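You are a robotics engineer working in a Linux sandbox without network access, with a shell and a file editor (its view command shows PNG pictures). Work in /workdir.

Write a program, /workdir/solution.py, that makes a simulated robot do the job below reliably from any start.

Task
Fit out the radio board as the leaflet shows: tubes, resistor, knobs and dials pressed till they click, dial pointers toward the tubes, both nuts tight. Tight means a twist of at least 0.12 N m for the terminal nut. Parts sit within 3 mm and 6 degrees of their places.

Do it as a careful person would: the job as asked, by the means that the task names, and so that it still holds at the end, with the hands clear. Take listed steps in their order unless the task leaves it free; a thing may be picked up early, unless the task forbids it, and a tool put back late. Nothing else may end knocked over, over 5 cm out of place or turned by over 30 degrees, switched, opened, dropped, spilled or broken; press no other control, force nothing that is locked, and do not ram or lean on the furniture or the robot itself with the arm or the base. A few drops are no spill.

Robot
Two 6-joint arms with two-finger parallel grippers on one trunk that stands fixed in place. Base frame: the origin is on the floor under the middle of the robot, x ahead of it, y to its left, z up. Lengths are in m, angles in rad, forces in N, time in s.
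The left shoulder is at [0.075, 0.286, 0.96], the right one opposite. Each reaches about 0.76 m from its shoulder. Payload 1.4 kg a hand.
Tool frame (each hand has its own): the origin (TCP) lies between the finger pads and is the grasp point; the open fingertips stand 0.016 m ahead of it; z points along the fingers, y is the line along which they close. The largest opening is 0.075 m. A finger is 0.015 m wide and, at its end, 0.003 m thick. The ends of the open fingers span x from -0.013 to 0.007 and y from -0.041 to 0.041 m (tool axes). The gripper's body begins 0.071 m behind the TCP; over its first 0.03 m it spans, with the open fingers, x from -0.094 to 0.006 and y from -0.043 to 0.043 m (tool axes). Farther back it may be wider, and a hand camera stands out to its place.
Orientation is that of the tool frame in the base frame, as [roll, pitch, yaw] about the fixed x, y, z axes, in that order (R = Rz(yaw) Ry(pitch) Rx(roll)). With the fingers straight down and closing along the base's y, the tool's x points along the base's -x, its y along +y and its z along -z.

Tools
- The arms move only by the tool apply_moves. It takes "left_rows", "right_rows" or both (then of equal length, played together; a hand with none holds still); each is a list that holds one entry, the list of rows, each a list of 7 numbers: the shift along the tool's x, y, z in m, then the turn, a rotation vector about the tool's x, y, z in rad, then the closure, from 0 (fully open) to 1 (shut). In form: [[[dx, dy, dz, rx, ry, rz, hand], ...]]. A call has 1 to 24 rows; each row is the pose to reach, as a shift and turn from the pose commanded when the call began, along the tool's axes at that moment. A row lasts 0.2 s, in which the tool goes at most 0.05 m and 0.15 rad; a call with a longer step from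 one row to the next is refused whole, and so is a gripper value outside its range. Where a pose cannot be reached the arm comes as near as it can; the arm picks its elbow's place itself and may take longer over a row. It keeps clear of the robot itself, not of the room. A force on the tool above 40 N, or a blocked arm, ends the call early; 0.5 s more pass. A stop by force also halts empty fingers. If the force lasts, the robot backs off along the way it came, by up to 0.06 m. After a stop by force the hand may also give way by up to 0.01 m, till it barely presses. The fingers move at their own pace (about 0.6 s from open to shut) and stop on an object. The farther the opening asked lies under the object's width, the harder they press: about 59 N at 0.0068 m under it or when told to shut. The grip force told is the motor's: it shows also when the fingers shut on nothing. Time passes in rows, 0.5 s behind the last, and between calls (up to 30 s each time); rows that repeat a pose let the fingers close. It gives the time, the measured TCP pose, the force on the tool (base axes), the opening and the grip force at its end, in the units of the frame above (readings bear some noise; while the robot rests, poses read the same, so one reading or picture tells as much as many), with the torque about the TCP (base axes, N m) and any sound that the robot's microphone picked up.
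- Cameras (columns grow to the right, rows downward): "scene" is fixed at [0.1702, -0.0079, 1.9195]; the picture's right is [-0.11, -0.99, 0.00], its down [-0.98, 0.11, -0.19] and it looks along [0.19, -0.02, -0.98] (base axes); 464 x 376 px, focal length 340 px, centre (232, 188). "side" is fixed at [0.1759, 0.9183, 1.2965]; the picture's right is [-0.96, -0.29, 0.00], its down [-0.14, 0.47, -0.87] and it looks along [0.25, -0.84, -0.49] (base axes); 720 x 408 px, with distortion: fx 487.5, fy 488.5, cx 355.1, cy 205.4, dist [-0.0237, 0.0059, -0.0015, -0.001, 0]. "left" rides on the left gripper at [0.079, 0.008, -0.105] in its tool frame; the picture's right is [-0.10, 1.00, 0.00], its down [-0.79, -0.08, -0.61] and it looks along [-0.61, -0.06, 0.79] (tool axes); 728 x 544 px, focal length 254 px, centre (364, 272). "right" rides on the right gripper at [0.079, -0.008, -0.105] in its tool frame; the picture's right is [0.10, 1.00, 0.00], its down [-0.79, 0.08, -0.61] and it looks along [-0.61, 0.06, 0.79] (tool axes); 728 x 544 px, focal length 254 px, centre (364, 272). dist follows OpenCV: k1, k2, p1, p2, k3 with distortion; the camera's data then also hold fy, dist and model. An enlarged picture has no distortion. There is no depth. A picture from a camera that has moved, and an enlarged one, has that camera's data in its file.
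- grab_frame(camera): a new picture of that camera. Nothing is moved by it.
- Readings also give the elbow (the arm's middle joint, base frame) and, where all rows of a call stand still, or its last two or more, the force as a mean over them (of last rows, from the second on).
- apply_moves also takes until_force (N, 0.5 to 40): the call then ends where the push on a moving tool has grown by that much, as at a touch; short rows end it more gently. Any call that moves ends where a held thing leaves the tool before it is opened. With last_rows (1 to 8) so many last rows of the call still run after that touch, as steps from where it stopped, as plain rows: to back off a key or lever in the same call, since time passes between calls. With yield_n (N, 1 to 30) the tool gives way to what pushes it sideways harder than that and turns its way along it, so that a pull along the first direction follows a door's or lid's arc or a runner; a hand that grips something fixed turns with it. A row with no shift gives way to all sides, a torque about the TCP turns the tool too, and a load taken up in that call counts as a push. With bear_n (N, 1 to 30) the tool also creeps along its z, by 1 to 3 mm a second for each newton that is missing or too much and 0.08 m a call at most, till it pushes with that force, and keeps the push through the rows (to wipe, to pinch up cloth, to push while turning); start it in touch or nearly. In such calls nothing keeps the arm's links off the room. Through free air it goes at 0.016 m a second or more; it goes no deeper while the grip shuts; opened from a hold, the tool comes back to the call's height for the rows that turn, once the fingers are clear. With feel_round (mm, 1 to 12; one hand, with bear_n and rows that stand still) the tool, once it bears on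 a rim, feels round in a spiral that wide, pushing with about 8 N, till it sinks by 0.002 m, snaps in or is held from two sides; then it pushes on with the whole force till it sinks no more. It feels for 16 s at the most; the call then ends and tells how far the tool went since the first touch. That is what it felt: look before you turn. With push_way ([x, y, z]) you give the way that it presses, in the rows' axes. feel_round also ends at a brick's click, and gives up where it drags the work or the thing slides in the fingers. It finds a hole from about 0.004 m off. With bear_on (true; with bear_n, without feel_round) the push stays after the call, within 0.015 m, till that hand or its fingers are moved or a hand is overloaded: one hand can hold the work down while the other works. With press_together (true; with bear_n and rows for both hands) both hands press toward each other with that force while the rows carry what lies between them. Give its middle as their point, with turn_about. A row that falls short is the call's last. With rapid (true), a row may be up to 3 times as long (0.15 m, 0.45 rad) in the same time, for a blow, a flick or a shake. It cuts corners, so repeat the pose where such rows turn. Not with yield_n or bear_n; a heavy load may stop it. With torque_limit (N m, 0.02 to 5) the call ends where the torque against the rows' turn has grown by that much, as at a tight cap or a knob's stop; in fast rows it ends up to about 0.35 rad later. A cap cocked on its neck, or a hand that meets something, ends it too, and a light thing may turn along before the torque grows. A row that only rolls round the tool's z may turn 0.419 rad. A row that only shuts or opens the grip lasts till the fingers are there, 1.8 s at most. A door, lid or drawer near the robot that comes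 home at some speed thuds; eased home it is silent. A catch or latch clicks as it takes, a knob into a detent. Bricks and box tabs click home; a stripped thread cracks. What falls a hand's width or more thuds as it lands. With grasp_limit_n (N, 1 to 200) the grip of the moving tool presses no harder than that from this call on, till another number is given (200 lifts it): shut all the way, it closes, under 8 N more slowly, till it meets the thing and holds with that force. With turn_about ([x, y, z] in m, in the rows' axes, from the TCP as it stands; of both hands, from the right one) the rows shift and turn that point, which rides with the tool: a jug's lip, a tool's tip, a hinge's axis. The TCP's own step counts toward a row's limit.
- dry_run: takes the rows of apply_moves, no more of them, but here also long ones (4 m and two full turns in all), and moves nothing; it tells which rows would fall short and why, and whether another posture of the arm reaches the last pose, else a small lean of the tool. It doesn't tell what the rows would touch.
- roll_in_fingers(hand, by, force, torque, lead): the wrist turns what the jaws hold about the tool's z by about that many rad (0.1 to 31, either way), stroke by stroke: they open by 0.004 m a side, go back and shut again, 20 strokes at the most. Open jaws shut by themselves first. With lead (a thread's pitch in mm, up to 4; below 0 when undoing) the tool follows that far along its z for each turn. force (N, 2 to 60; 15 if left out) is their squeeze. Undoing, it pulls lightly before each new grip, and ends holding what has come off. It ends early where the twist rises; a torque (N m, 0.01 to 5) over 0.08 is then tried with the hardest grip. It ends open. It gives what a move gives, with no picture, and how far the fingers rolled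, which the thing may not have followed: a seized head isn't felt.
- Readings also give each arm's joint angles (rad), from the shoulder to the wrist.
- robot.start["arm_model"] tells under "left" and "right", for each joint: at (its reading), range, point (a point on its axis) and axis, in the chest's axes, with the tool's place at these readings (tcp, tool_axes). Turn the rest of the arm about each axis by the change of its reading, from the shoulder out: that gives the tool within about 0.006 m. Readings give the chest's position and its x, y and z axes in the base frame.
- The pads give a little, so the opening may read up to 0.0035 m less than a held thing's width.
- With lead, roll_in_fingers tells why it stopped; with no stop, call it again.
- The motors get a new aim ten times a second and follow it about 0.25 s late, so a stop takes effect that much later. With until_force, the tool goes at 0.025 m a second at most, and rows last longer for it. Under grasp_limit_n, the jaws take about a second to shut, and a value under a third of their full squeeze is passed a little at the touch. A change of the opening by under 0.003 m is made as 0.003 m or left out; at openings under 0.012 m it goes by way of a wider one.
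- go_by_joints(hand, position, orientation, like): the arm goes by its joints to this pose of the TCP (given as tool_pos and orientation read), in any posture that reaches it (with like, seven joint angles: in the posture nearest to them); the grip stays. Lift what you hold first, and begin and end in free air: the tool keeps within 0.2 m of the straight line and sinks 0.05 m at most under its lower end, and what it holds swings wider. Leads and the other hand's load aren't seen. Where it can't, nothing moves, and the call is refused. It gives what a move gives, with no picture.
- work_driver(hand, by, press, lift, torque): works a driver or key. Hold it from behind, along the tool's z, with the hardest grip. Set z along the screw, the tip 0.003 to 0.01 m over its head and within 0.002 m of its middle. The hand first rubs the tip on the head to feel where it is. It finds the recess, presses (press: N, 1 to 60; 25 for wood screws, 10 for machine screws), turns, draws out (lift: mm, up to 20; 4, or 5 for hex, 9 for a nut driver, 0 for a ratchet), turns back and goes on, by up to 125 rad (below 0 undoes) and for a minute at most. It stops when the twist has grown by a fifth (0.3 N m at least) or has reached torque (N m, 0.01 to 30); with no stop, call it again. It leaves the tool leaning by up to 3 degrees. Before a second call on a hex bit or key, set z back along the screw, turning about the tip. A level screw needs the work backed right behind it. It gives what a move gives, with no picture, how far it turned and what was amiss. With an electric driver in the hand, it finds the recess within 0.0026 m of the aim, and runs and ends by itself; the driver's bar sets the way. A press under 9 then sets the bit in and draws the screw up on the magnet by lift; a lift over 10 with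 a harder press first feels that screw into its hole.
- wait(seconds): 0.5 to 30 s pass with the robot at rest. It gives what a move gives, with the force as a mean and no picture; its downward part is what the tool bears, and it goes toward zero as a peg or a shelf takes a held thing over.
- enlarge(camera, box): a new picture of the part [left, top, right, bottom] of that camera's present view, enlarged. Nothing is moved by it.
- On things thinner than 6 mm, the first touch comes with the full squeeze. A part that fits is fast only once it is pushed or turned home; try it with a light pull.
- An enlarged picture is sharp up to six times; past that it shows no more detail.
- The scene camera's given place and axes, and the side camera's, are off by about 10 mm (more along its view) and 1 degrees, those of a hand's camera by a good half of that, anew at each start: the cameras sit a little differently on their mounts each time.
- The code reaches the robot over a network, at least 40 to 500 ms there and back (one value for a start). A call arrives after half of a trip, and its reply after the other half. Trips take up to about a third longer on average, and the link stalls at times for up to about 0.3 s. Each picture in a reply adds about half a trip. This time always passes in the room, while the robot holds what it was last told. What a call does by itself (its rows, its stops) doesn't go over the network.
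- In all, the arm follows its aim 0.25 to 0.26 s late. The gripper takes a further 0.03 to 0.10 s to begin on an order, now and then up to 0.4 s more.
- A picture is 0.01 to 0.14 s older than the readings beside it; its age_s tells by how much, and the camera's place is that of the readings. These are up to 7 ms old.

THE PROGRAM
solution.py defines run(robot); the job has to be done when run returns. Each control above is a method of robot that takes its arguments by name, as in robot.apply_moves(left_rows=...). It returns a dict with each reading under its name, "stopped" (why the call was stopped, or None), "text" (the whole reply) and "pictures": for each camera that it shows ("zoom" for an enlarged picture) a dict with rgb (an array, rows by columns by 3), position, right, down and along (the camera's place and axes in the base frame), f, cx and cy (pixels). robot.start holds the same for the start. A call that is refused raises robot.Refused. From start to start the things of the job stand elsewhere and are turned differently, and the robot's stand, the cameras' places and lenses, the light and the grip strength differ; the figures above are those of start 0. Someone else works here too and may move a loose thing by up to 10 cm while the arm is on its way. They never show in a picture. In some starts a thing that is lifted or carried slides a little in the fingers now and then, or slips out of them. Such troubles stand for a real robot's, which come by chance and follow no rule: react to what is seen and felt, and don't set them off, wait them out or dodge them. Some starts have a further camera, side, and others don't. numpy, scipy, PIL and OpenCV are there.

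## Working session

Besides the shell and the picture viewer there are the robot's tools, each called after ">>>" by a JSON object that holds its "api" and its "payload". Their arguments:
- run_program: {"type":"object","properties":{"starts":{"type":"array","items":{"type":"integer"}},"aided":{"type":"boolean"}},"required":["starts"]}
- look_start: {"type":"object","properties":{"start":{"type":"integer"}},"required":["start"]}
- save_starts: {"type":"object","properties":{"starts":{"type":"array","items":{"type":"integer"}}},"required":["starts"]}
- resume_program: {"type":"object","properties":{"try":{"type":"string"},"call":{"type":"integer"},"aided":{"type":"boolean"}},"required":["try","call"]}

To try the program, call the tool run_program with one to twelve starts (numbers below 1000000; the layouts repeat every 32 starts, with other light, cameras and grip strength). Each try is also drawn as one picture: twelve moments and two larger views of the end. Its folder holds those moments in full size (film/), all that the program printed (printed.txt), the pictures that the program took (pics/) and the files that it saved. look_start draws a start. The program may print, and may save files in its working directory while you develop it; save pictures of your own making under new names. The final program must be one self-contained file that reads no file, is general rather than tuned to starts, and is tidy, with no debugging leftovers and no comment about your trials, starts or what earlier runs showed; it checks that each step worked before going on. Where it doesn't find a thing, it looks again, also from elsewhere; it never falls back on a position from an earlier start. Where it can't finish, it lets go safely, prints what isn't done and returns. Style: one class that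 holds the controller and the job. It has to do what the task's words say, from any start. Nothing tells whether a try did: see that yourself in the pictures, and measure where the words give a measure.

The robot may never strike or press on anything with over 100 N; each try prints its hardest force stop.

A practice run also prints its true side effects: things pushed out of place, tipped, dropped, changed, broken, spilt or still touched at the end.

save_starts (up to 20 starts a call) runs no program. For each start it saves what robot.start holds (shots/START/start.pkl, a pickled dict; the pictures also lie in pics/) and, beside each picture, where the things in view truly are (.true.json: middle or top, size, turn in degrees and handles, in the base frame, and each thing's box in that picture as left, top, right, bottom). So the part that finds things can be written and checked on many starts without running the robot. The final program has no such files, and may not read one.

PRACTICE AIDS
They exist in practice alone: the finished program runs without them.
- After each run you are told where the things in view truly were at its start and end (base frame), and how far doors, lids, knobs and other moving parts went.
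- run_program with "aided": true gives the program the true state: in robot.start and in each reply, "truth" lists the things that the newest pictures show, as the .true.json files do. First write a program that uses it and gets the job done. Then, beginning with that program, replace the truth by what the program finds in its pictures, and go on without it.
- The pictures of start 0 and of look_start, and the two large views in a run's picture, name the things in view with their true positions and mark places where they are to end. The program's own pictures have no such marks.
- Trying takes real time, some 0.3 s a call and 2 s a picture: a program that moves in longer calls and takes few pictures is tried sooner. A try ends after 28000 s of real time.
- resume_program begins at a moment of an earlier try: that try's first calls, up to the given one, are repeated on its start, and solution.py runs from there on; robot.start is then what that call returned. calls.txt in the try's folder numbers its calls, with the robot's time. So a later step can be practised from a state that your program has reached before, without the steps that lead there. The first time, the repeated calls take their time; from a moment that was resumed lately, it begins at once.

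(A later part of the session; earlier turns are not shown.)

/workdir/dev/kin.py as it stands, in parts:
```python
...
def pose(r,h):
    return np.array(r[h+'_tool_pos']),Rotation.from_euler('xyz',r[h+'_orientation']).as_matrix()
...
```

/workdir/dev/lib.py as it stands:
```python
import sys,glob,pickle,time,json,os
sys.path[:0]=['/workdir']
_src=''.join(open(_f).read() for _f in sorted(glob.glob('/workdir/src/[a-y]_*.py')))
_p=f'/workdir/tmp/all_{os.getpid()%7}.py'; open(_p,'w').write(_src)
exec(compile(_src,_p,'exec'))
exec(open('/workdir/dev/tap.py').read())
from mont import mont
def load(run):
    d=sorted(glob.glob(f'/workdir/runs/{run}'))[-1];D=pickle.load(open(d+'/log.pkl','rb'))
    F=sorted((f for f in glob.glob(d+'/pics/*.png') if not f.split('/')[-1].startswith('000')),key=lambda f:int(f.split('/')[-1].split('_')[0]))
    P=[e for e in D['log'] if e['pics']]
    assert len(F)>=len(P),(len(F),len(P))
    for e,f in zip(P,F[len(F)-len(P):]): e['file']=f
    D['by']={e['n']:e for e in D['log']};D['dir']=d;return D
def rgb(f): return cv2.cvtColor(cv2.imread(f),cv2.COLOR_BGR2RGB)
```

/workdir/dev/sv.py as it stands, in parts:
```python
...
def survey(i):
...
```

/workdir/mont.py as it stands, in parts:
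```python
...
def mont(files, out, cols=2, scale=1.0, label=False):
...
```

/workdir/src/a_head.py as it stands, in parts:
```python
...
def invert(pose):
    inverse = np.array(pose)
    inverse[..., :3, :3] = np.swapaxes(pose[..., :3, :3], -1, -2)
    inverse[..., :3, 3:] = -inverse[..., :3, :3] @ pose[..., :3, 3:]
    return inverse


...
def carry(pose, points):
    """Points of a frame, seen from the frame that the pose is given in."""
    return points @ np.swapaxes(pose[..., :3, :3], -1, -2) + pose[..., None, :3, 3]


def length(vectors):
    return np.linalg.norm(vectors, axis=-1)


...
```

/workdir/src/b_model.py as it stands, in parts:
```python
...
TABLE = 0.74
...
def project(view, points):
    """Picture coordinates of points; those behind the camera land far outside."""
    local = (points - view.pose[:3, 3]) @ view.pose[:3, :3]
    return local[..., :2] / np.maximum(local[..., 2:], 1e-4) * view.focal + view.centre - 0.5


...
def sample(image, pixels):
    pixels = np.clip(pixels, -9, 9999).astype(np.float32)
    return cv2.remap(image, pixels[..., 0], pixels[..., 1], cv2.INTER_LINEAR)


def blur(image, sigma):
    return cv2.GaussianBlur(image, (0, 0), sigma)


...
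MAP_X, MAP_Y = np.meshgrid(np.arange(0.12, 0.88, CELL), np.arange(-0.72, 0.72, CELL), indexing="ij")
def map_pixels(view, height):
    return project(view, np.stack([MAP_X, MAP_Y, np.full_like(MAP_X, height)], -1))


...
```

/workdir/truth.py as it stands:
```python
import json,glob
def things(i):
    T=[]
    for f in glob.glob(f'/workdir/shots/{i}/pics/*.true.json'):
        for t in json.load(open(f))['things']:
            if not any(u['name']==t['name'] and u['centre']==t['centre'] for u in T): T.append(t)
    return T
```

```bash
cd /workdir && cat mont.py; cat dev/e5.py; cat > /tmp/v.py <<'E'
exec(open('dev/sv.py').read())
D,V,B=survey(1)
print([(v.hand[0],v.tag,v.rgb.shape) for v in V])
mont([v.rgb for v in V if v.tag=='survey'][:14],'tmp/a.png',3,660) if 0 else None
import inspect; print(inspect.signature(mont))
for t in things(1): print({k:t[k] for k in t if k!='box'})
E
python /tmp/v.py
```

```text
import sys
from PIL import Image, ImageDraw
def mont(files, out, cols=2, scale=1.0, label=False):
    ims=[Image.open(f).convert('RGB') if isinstance(f,str) else Image.fromarray(f) for f in files]
    ims=[i.resize((int(i.width*scale),int(i.height*scale)),Image.LANCZOS) for i in ims]
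    w=max(i.width for i in ims);h=max(i.height for i in ims)
    rows=(len(ims)+cols-1)//cols
    M=Image.new('RGB',(w*cols,h*rows))
    for k,i in enumerate(ims):
        if label and isinstance(files[k],str): ImageDraw.Draw(i).text((2,2),files[k].split('/')[-1],fill=(0,255,0))
        M.paste(i,((k%cols)*w,(k//cols)*h))
    M.save(out)
if __name__=='__main__':
    mont(sys.argv[4:],sys.argv[1],int(sys.argv[2]),float(sys.argv[3]),True)
def run(robot):
    x=X(robot);h='left';KP=np.array([80,80,80,20,20,20.])
    x.go('right',[.25,-.45,.97],tool(-.6))
    for R in(tool(-.3,0),rz(-.2)@tool(0,.5,.7)):
        p=np.array([.54,.42,.80]) if R[2,2]>-.99 else np.array([.27,.30,.80])
        x.go(h,p+[0,0,.12],R);x.cmd=ik(h,p+[0,0,.12],R)
        x.rows(h,[ik(h,p+[0,0,z],R) for z in(.09,.06,.03,0,-.02,-.03,-.04,-.045,-.048)],1.)
        q=x.rows(h,[x.cmd],1.,);print(pose(x.st,h)[0])
        for F in([0,0,-3],[0,0,-6],[0,0,-12],[3,0,-12],[-3,0,-12],[0,3,-12],[0,-3,-12],[0,0,-20],[0,0,-3]):
            c=q+jac(h,q).T@np.r_[F,0,0,0]/KP;c0=x.cmd
            q1=x.rows(h,[c0+(c-c0)*s for s in(.33,.66,1,1,1)],1.)
            w=np.r_[x.st[h+'_mean force'],x.st[h+'_ft_torque']]
            print(F,np.degrees(c-q1).round(1),(jac(h,q1).T@w).round(2),w[:3],((fk(h,q1)[0]-fk(h,q)[0])*1e3).round(1))
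        x.rows(h,[ik(h,p+[0,0,z],R) for z in(-.04,-.02,0)],1.)
        x.rows(h,[ik(h,p+[0,0,z],R) for z in(-.02,-.04,-.06,-.08)],1.,until_force=6.)
        print(x.st['stopped'],pose(x.st,h)[0],x.st[h+'_wrist_force'],[k for k in x.st if not k.startswith(('left_','right_','chest'))])
        x.cmd=ik(h,*pose(x.st,h));p1=pose(x.st,h)[0]
        x.rows(h,[ik(h,p1+[0,0,z],pose(x.st,h)[1]) for z in(.03,.06,.09)],1.);print(pose(x.st,h)[0]-p1)
    x.save()
[('l', 'first', (544, 728, 3)), ('l', 'cal', (544, 728, 3)), ('l', 'cal', (544, 728, 3)), ('l', 'cal', (544, 728, 3)), ('l', 'cal', (544, 728, 3)), ('l', 'cal', (544, 728, 3)), ('l', 'cal', (544, 728, 3)), ('l', 'survey', (544, 728, 3)), ('l', 'survey', (544, 728, 3)), ('l', 'survey', (544, 728, 3)), ('l', 'survey', (544, 728, 3)), ('l', 'survey', (544, 728, 3)), ('l', 'survey', (544, 728, 3)), ('l', 'survey', (544, 728, 3)), ('r', 'first', (544, 728, 3)), ('r', 'cal', (544, 728, 3)), ('r', 'cal', (544, 728, 3)), ('r', 'cal', (544, 728, 3)), ('r', 'cal', (544, 728, 3)), ('r', 'cal', (544, 728, 3)), ('r', 'cal', (544, 728, 3)), ('r', 'survey', (544, 728, 3)), ('r', 'survey', (544, 728, 3)), ('r', 'survey', (544, 728, 3)), ('r', 'survey', (544, 728, 3)), ('r', 'survey', (544, 728, 3)), ('r', 'survey', (544, 728, 3)), ('r', 'survey', (544, 728, 3))]
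(files, out, cols=2, scale=1.0, label=False)
{'name': 'radio board', 'centre': [0.471, -0.017, 0.762], 'size': [0.38, 0.2, 0.044], 'yaw': -92.0, 'tilt': 0, 'foot_top_z': [0.74, 0.784]}
{'name': 'green coil', 'centre': [0.361, -0.454, 0.768], 'size': [0.03, 0.03, 0.056], 'yaw': 40.0, 'tilt': 0, 'foot_top_z': [0.74, 0.796]}
{'name': 'red coil', 'centre': [0.705, -0.339, 0.768], 'size': [0.03, 0.03, 0.056], 'yaw': 6.0, 'tilt': 0, 'foot_top_z': [0.74, 0.796]}
{'name': 'blue coil', 'centre': [0.635, -0.103, 0.768], 'size': [0.03, 0.03, 0.056], 'yaw': 61.0, 'tilt': 0, 'foot_top_z': [0.74, 0.796]}
{'name': 'copper shield can', 'centre': [0.635, 0.192, 0.773], 'size': [0.049, 0.049, 0.066], 'yaw': -120.0, 'tilt': 0, 'foot_top_z': [0.74, 0.806]}
{'name': 'copper shield can', 'centre': [0.421, 0.459, 0.773], 'size': [0.049, 0.049, 0.066], 'yaw': -93.0, 'tilt': 0, 'foot_top_z': [0.74, 0.806]}
{'name': 'silvered amplifier tube', 'centre': [0.706, 0.35, 0.758], 'size': [0.038, 0.038, 0.09], 'yaw': 54.0, 'tilt': 86, 'foot_top_z': [0.732, 0.784]}
{'name': 'silvered amplifier tube', 'centre': [0.335, 0.266, 0.758], 'size': [0.038, 0.038, 0.09], 'yaw': -67.0, 'tilt': 86, 'foot_top_z': [0.732, 0.784]}
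{'name': 'silvered amplifier tube', 'centre': [0.641, 0.071, 0.758], 'size': [0.038, 0.038, 0.09], 'yaw': 143.0, 'tilt': 86, 'foot_top_z': [0.732, 0.784]}
{'name': 'amber detector tube', 'centre': [0.347, 0.345, 0.758], 'size': [0.038, 0.038, 0.09], 'yaw': -97.0, 'tilt': 86, 'foot_top_z': [0.732, 0.784]}
{'name': 'silvered amplifier tube', 'centre': [0.447, 0.311, 0.758], 'size': [0.038, 0.038, 0.09], 'yaw': 55.0, 'tilt': 86, 'foot_top_z': [0.732, 0.784]}
{'name': 'tuning dial', 'centre': [0.513, -0.303, 0.752], 'size': [0.048, 0.048, 0.024], 'yaw': 118.0, 'tilt': 0, 'foot_top_z': [0.74, 0.764]}
{'name': 'tuning dial', 'centre': [0.728, -0.474, 0.752], 'size': [0.048, 0.048, 0.024], 'yaw': -134.0, 'tilt': 0, 'foot_top_z': [0.74, 0.764]}
{'name': 'rheostat knob', 'centre': [0.436, -0.486, 0.75], 'size': [0.025, 0.025, 0.02], 'yaw': 159.0, 'tilt': 0, 'foot_top_z': [0.74, 0.759]}
{'name': 'rheostat knob', 'centre': [0.312, -0.182, 0.75], 'size': [0.025, 0.025, 0.02], 'yaw': -121.0, 'tilt': 0, 'foot_top_z': [0.74, 0.759]}
{'name': 'terminal nut', 'centre': [0.33, -0.121, 0.746], 'size': [0.023, 0.023, 0.013], 'yaw': -18.0, 'tilt': 0, 'foot_top_z': [0.74, 0.753]}
```

View /workdir/start0/pics/000_scene.png

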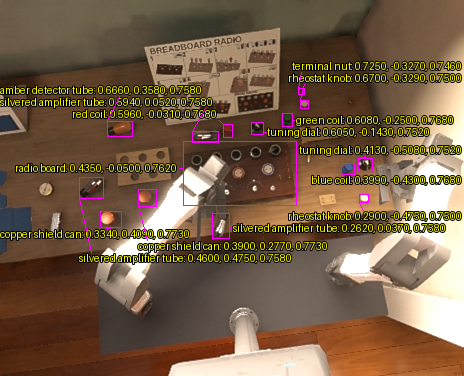

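```bash
cd /workdir && cat > /tmp/v.py <<'E'
exec(open('dev/sv.py').read())
D,V,B=survey(1)
S_=[v.rgb for v in V if v.tag=='survey']
mont(S_[:7],'tmp/a.png',3,.9); mont(S_[7:],'tmp/b.png',3,.9)
E
python /tmp/v.py
```

```text
(no output)
```

View /workdir/tmp/a.png

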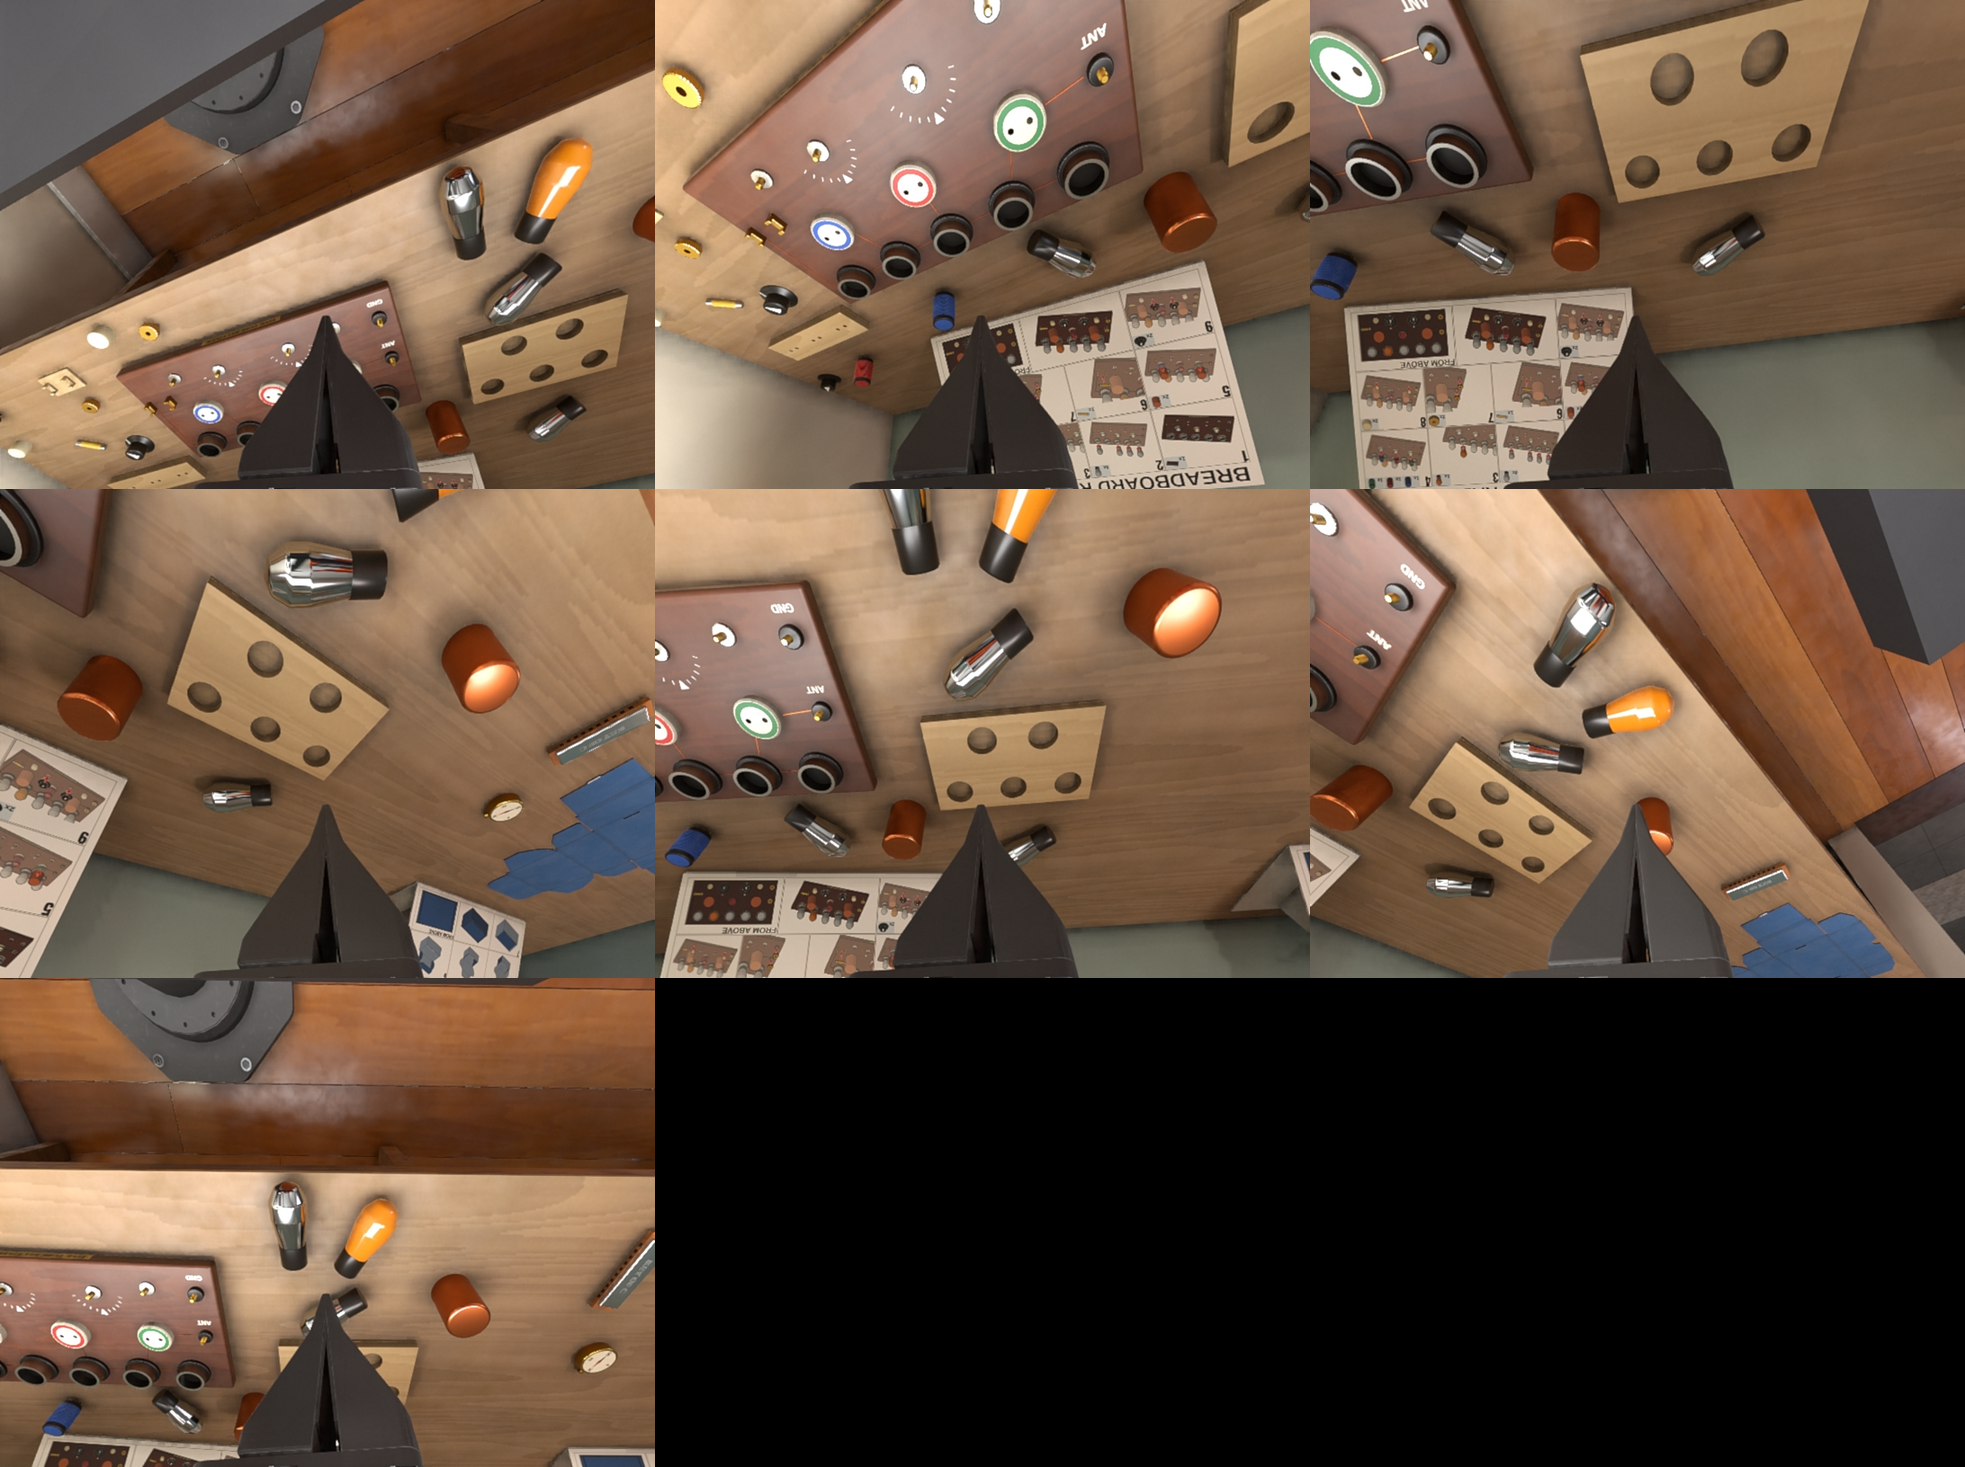

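View /workdir/tmp/b.png

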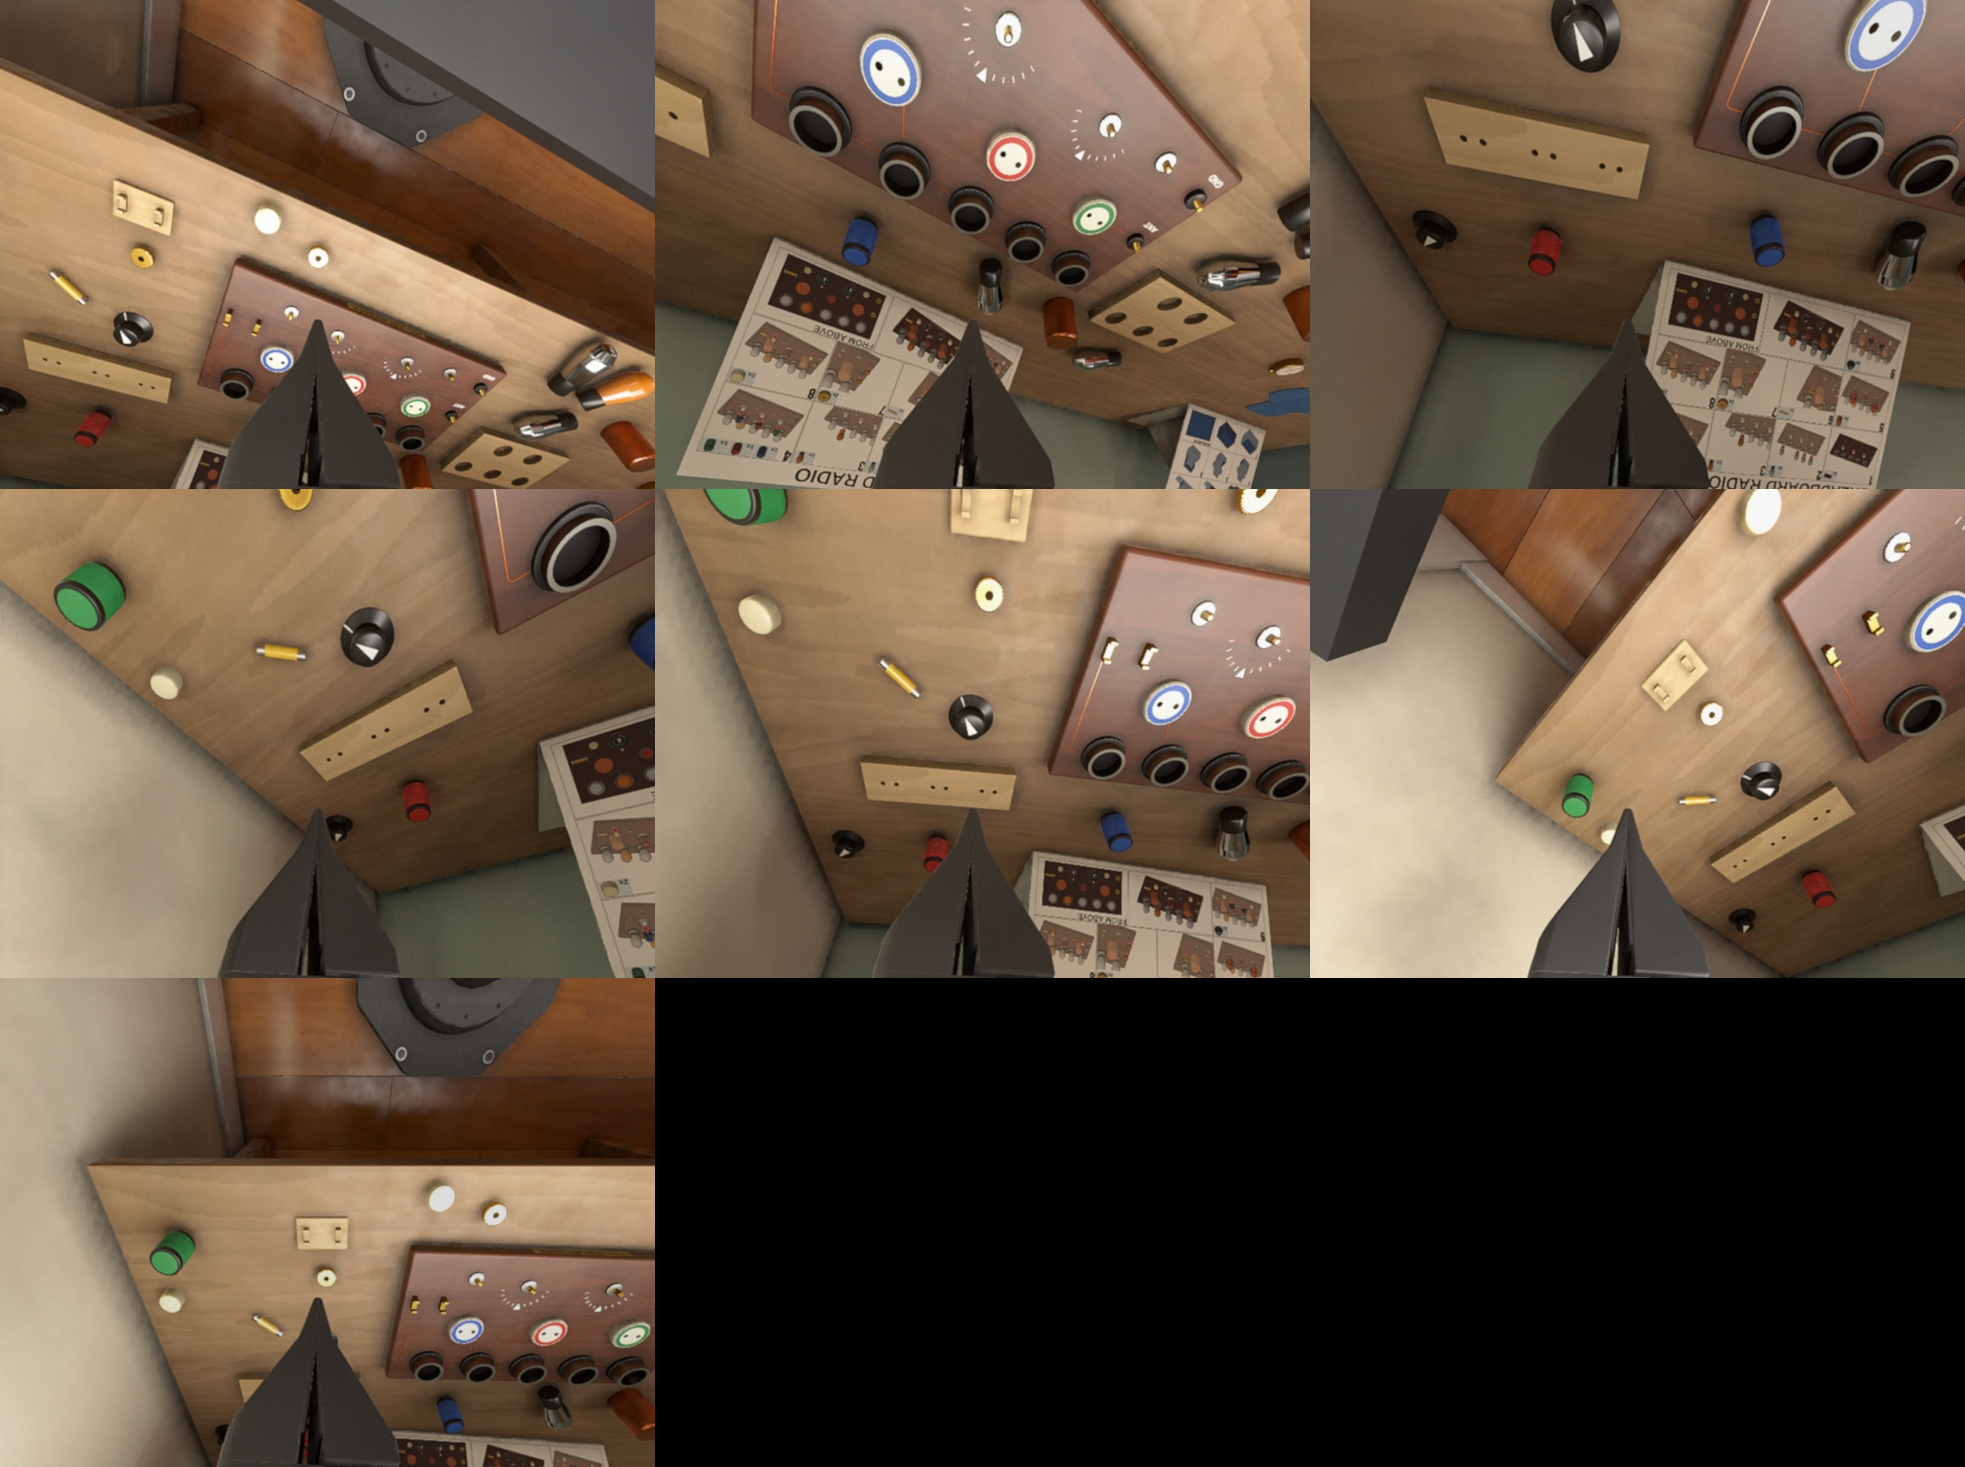

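```bash
cd /workdir && cat > dev/p1.py <<'E'
exec(open('dev/sv.py').read())
IDS=list(range(15))+[16,19]
def ortho(V,h=0):
    st=[]
    for v in V:
        px=map_pixels(v,TABLE+h); im=sample(v.image,px); ok=sample(v.clear,px)==255
        im=im/np.median(im[ok&(MAP_X>.3)&(MAP_X<.7)&(abs(MAP_Y)<.5)].mean(-1))*.6
        st.append(np.where(ok[...,None],im,np.nan))
    return np.nan_to_num(np.nanmedian(st,0))
if __name__=='__main__':
    import warnings; warnings.simplefilter('ignore')
    out=[]
    for i in IDS:
        D,V,B=survey(i); o=ortho([v for v in V if v.tag=='survey'],.008)
        im=((o**1.5).clip(0,1)*255).astype('uint8')[::-1,::-1].copy(); cv2.putText(im,str(i),(5,20),0,.7,(0,255,0),2); out.append(im)
    mont(out,'tmp/a.png',3,1.1)
E
time python dev/p1.py
```

```text
real	0m16.764s
user	0m15.952s
sys	0m1.076s
```

View /workdir/tmp/a.png

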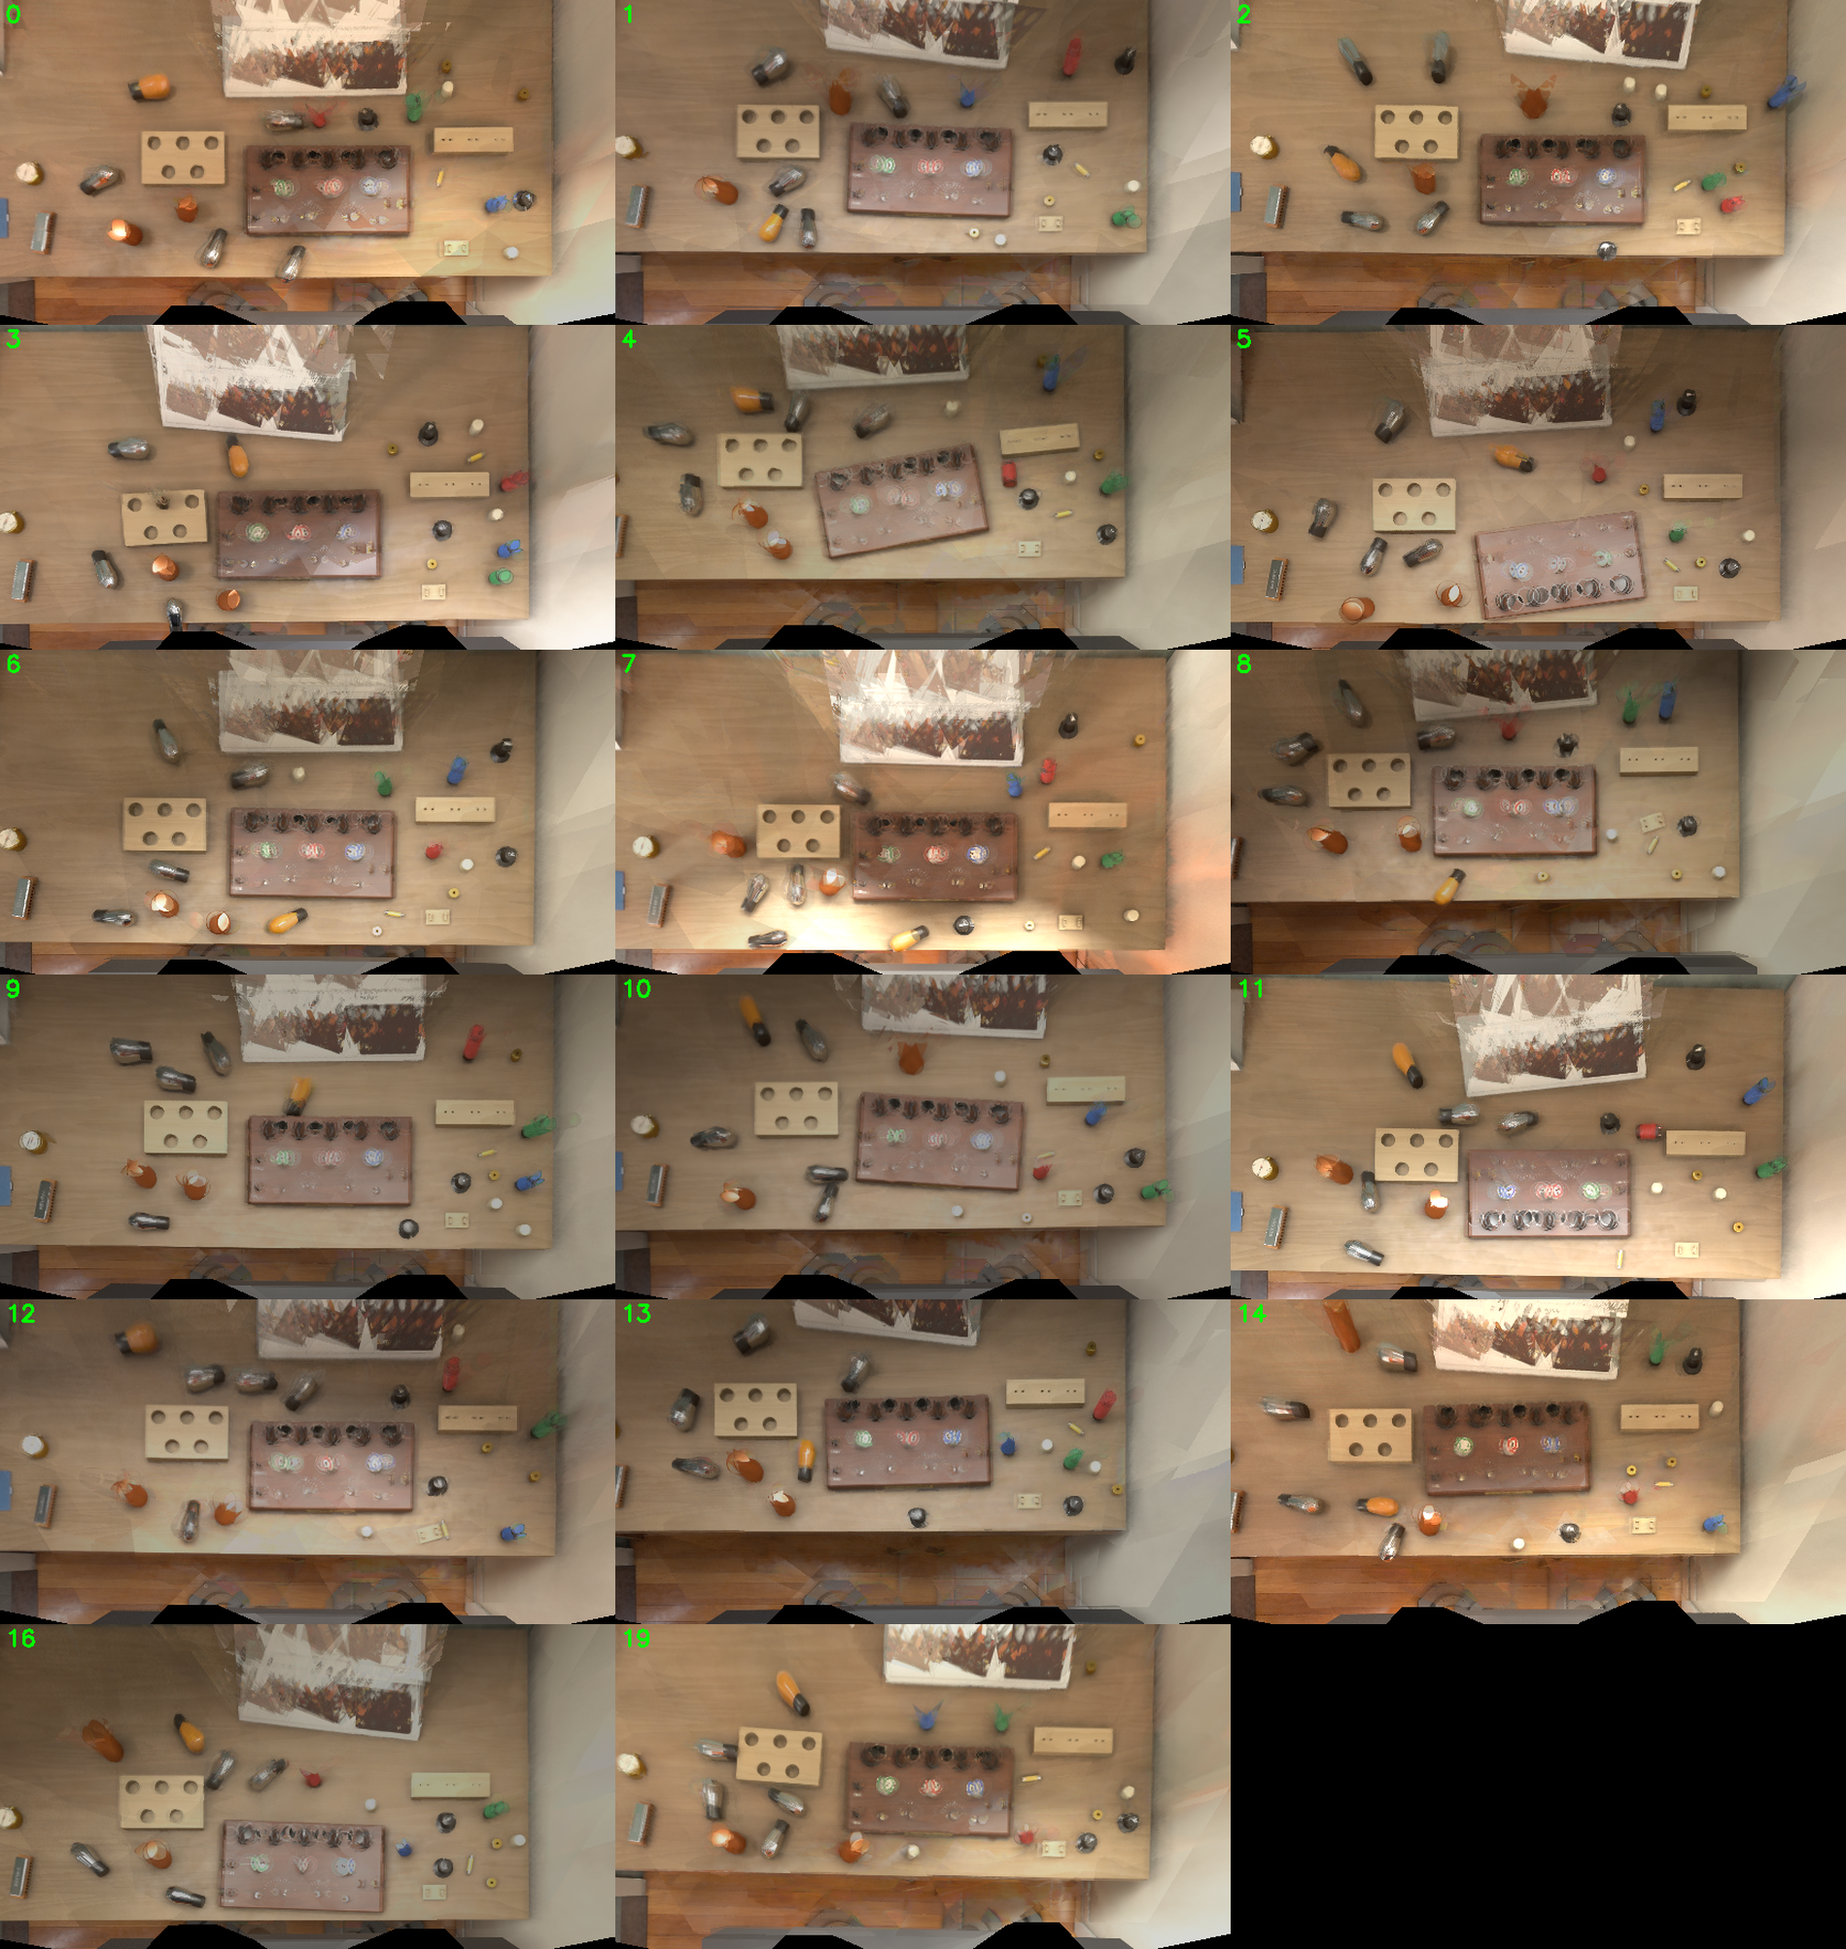

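```bash
cd /workdir && cat > dev/p2.py <<'E'
exec(open('dev/sv.py').read())
IDS=list(range(15))+[16,19]
TINT=np.array([(1/3,1/3,1/3),(1,-1,0),(0,-1,1)],np.float32)
def against_wood(view,board):
    tint=np.log(view.image)@TINT.T
    small=cv2.resize(tint,None,fx=1/8,fy=1/8,interpolation=cv2.INTER_AREA)
    v,u=np.indices(small.shape[:2])*8+4.
    rays=np.dstack([(u-view.centre[0])/view.focal,(v-view.centre[1])/view.focal,np.ones_like(u)])@view.pose[:3,:3].T
    spots=view.pose[:3,3]+rays*((TABLE-view.pose[2,3])/np.minimum(rays[...,2:],-1e-3))
    on=carry(invert(board),spots)
    bare=(view.clear[4::8,4::8]>0)&(abs(spots[...,0]-.55)<.27)&(abs(spots[...,1]-.05)<.58)&((abs(on[...,0])>.2)|(abs(on[...,1])>.11))
    wood=np.median(small[bare],0)
    for sigma,tol in((10,2),(6,1.5),(4,1)):
        w=(bare*np.exp(-(((small-wood)/np.float32((.12,.03,.04))/tol)**2).sum(-1)/2)).astype(np.float32)[...,None]+1e-6
        wood=(blur(w*small,sigma)+.003*wood)/(blur(w,sigma)[...,None]+.003)
    return tint-cv2.resize(wood.astype(np.float32),tint.shape[1::-1]),np.median(small[bare],0)
if __name__=='__main__':
    import collections
    C=collections.defaultdict(list); W=[]
    for i in IDS:
        D,V,B=survey(i); V=[v for v in V if v.tag=='survey']; out=[]
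        for v in V:
            r,w=against_wood(v,B); W.append(w)
            for t in things(i):
                u=project(v,np.array([t['centre']]))
                if sample(v.clear,u[None])[0,0]==255 and length(v.pose[:3,3]-t['centre'])<.45: C[t['name']].append(sample(blur(r,1.5),u[None])[0,0])
            out.append((np.exp(r@np.linalg.inv(TINT).T*2)*128).clip(0,255).astype('uint8'))
        if i in(7,8): mont([out[k] for k in (0,2,4,6,7,9,10,11,13)],f'tmp/{"ab"[i-7]}.png',3,.8)
    print('wood',np.percentile(W,[2,25,50,75,98],0).T)
    for k,c in C.items(): print(k,len(c),*np.percentile(c,[5,25,50,75,95],0).T)
E
time python dev/p2.py
```

```text
wood [[-0.64 -0.54 -0.41 -0.31 -0.17]
 [ 0.09  0.11  0.12  0.14  0.18]
 [-0.22 -0.2  -0.17 -0.16 -0.13]]
copper shield can 115 [-0.58 -0.44  0.09  0.23  0.39] [-0.11 -0.07  0.14  0.33  0.39] [-0.6  -0.44 -0.13  0.05  0.14]
silvered amplifier tube 188 [-0.4  -0.15  0.    0.16  0.38] [-0.14 -0.11 -0.09 -0.04  0.06] [-0.04  0.06  0.09  0.12  0.16]
radio board 55 [0.04 0.27 0.39 0.51 0.64] [-0.13 -0.11 -0.1  -0.06  0.1 ] [0.03 0.1  0.12 0.14 0.16]
red coil 63 [-0.55 -0.38 -0.26 -0.15  0.01] [0.02 0.24 0.43 0.48 0.53] [-0.04 -0.01  0.04  0.06  0.09]
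amber detector tube 48 [-0.14 -0.01  0.06  0.16  0.31] [-0.06  0.04  0.11  0.15  0.17] [-0.53 -0.33 -0.21 -0.13  0.05]
green coil 54 [-0.5  -0.32 -0.22 -0.1   0.02] [-0.52 -0.48 -0.38 -0.19 -0.  ] [-0.18 -0.16 -0.13 -0.04  0.03]
tuning dial 112 [-0.86 -0.38 -0.22  0.03  0.24] [-0.1  -0.08 -0.07 -0.06  0.02] [-0.07  0.07  0.09  0.11  0.14]
rheostat knob 112 [-0.25  0.09  0.22  0.31  0.39] [-0.11 -0.1  -0.08 -0.06  0.02] [-0.04  0.02  0.05  0.11  0.16]
terminal nut 42 [-0.77 -0.35 -0.17 -0.03  0.18] [-0.08 -0.    0.03  0.07  0.27] [-0.88 -0.45 -0.27 -0.02  0.1 ]
blue coil 55 [-0.42 -0.32 -0.15 -0.08  0.08] [-0.33 -0.29 -0.22 -0.11 -0.02] [0.07 0.2  0.36 0.43 0.46]
real	0m14.429s
user	0m14.074s
sys	0m0.612s
```

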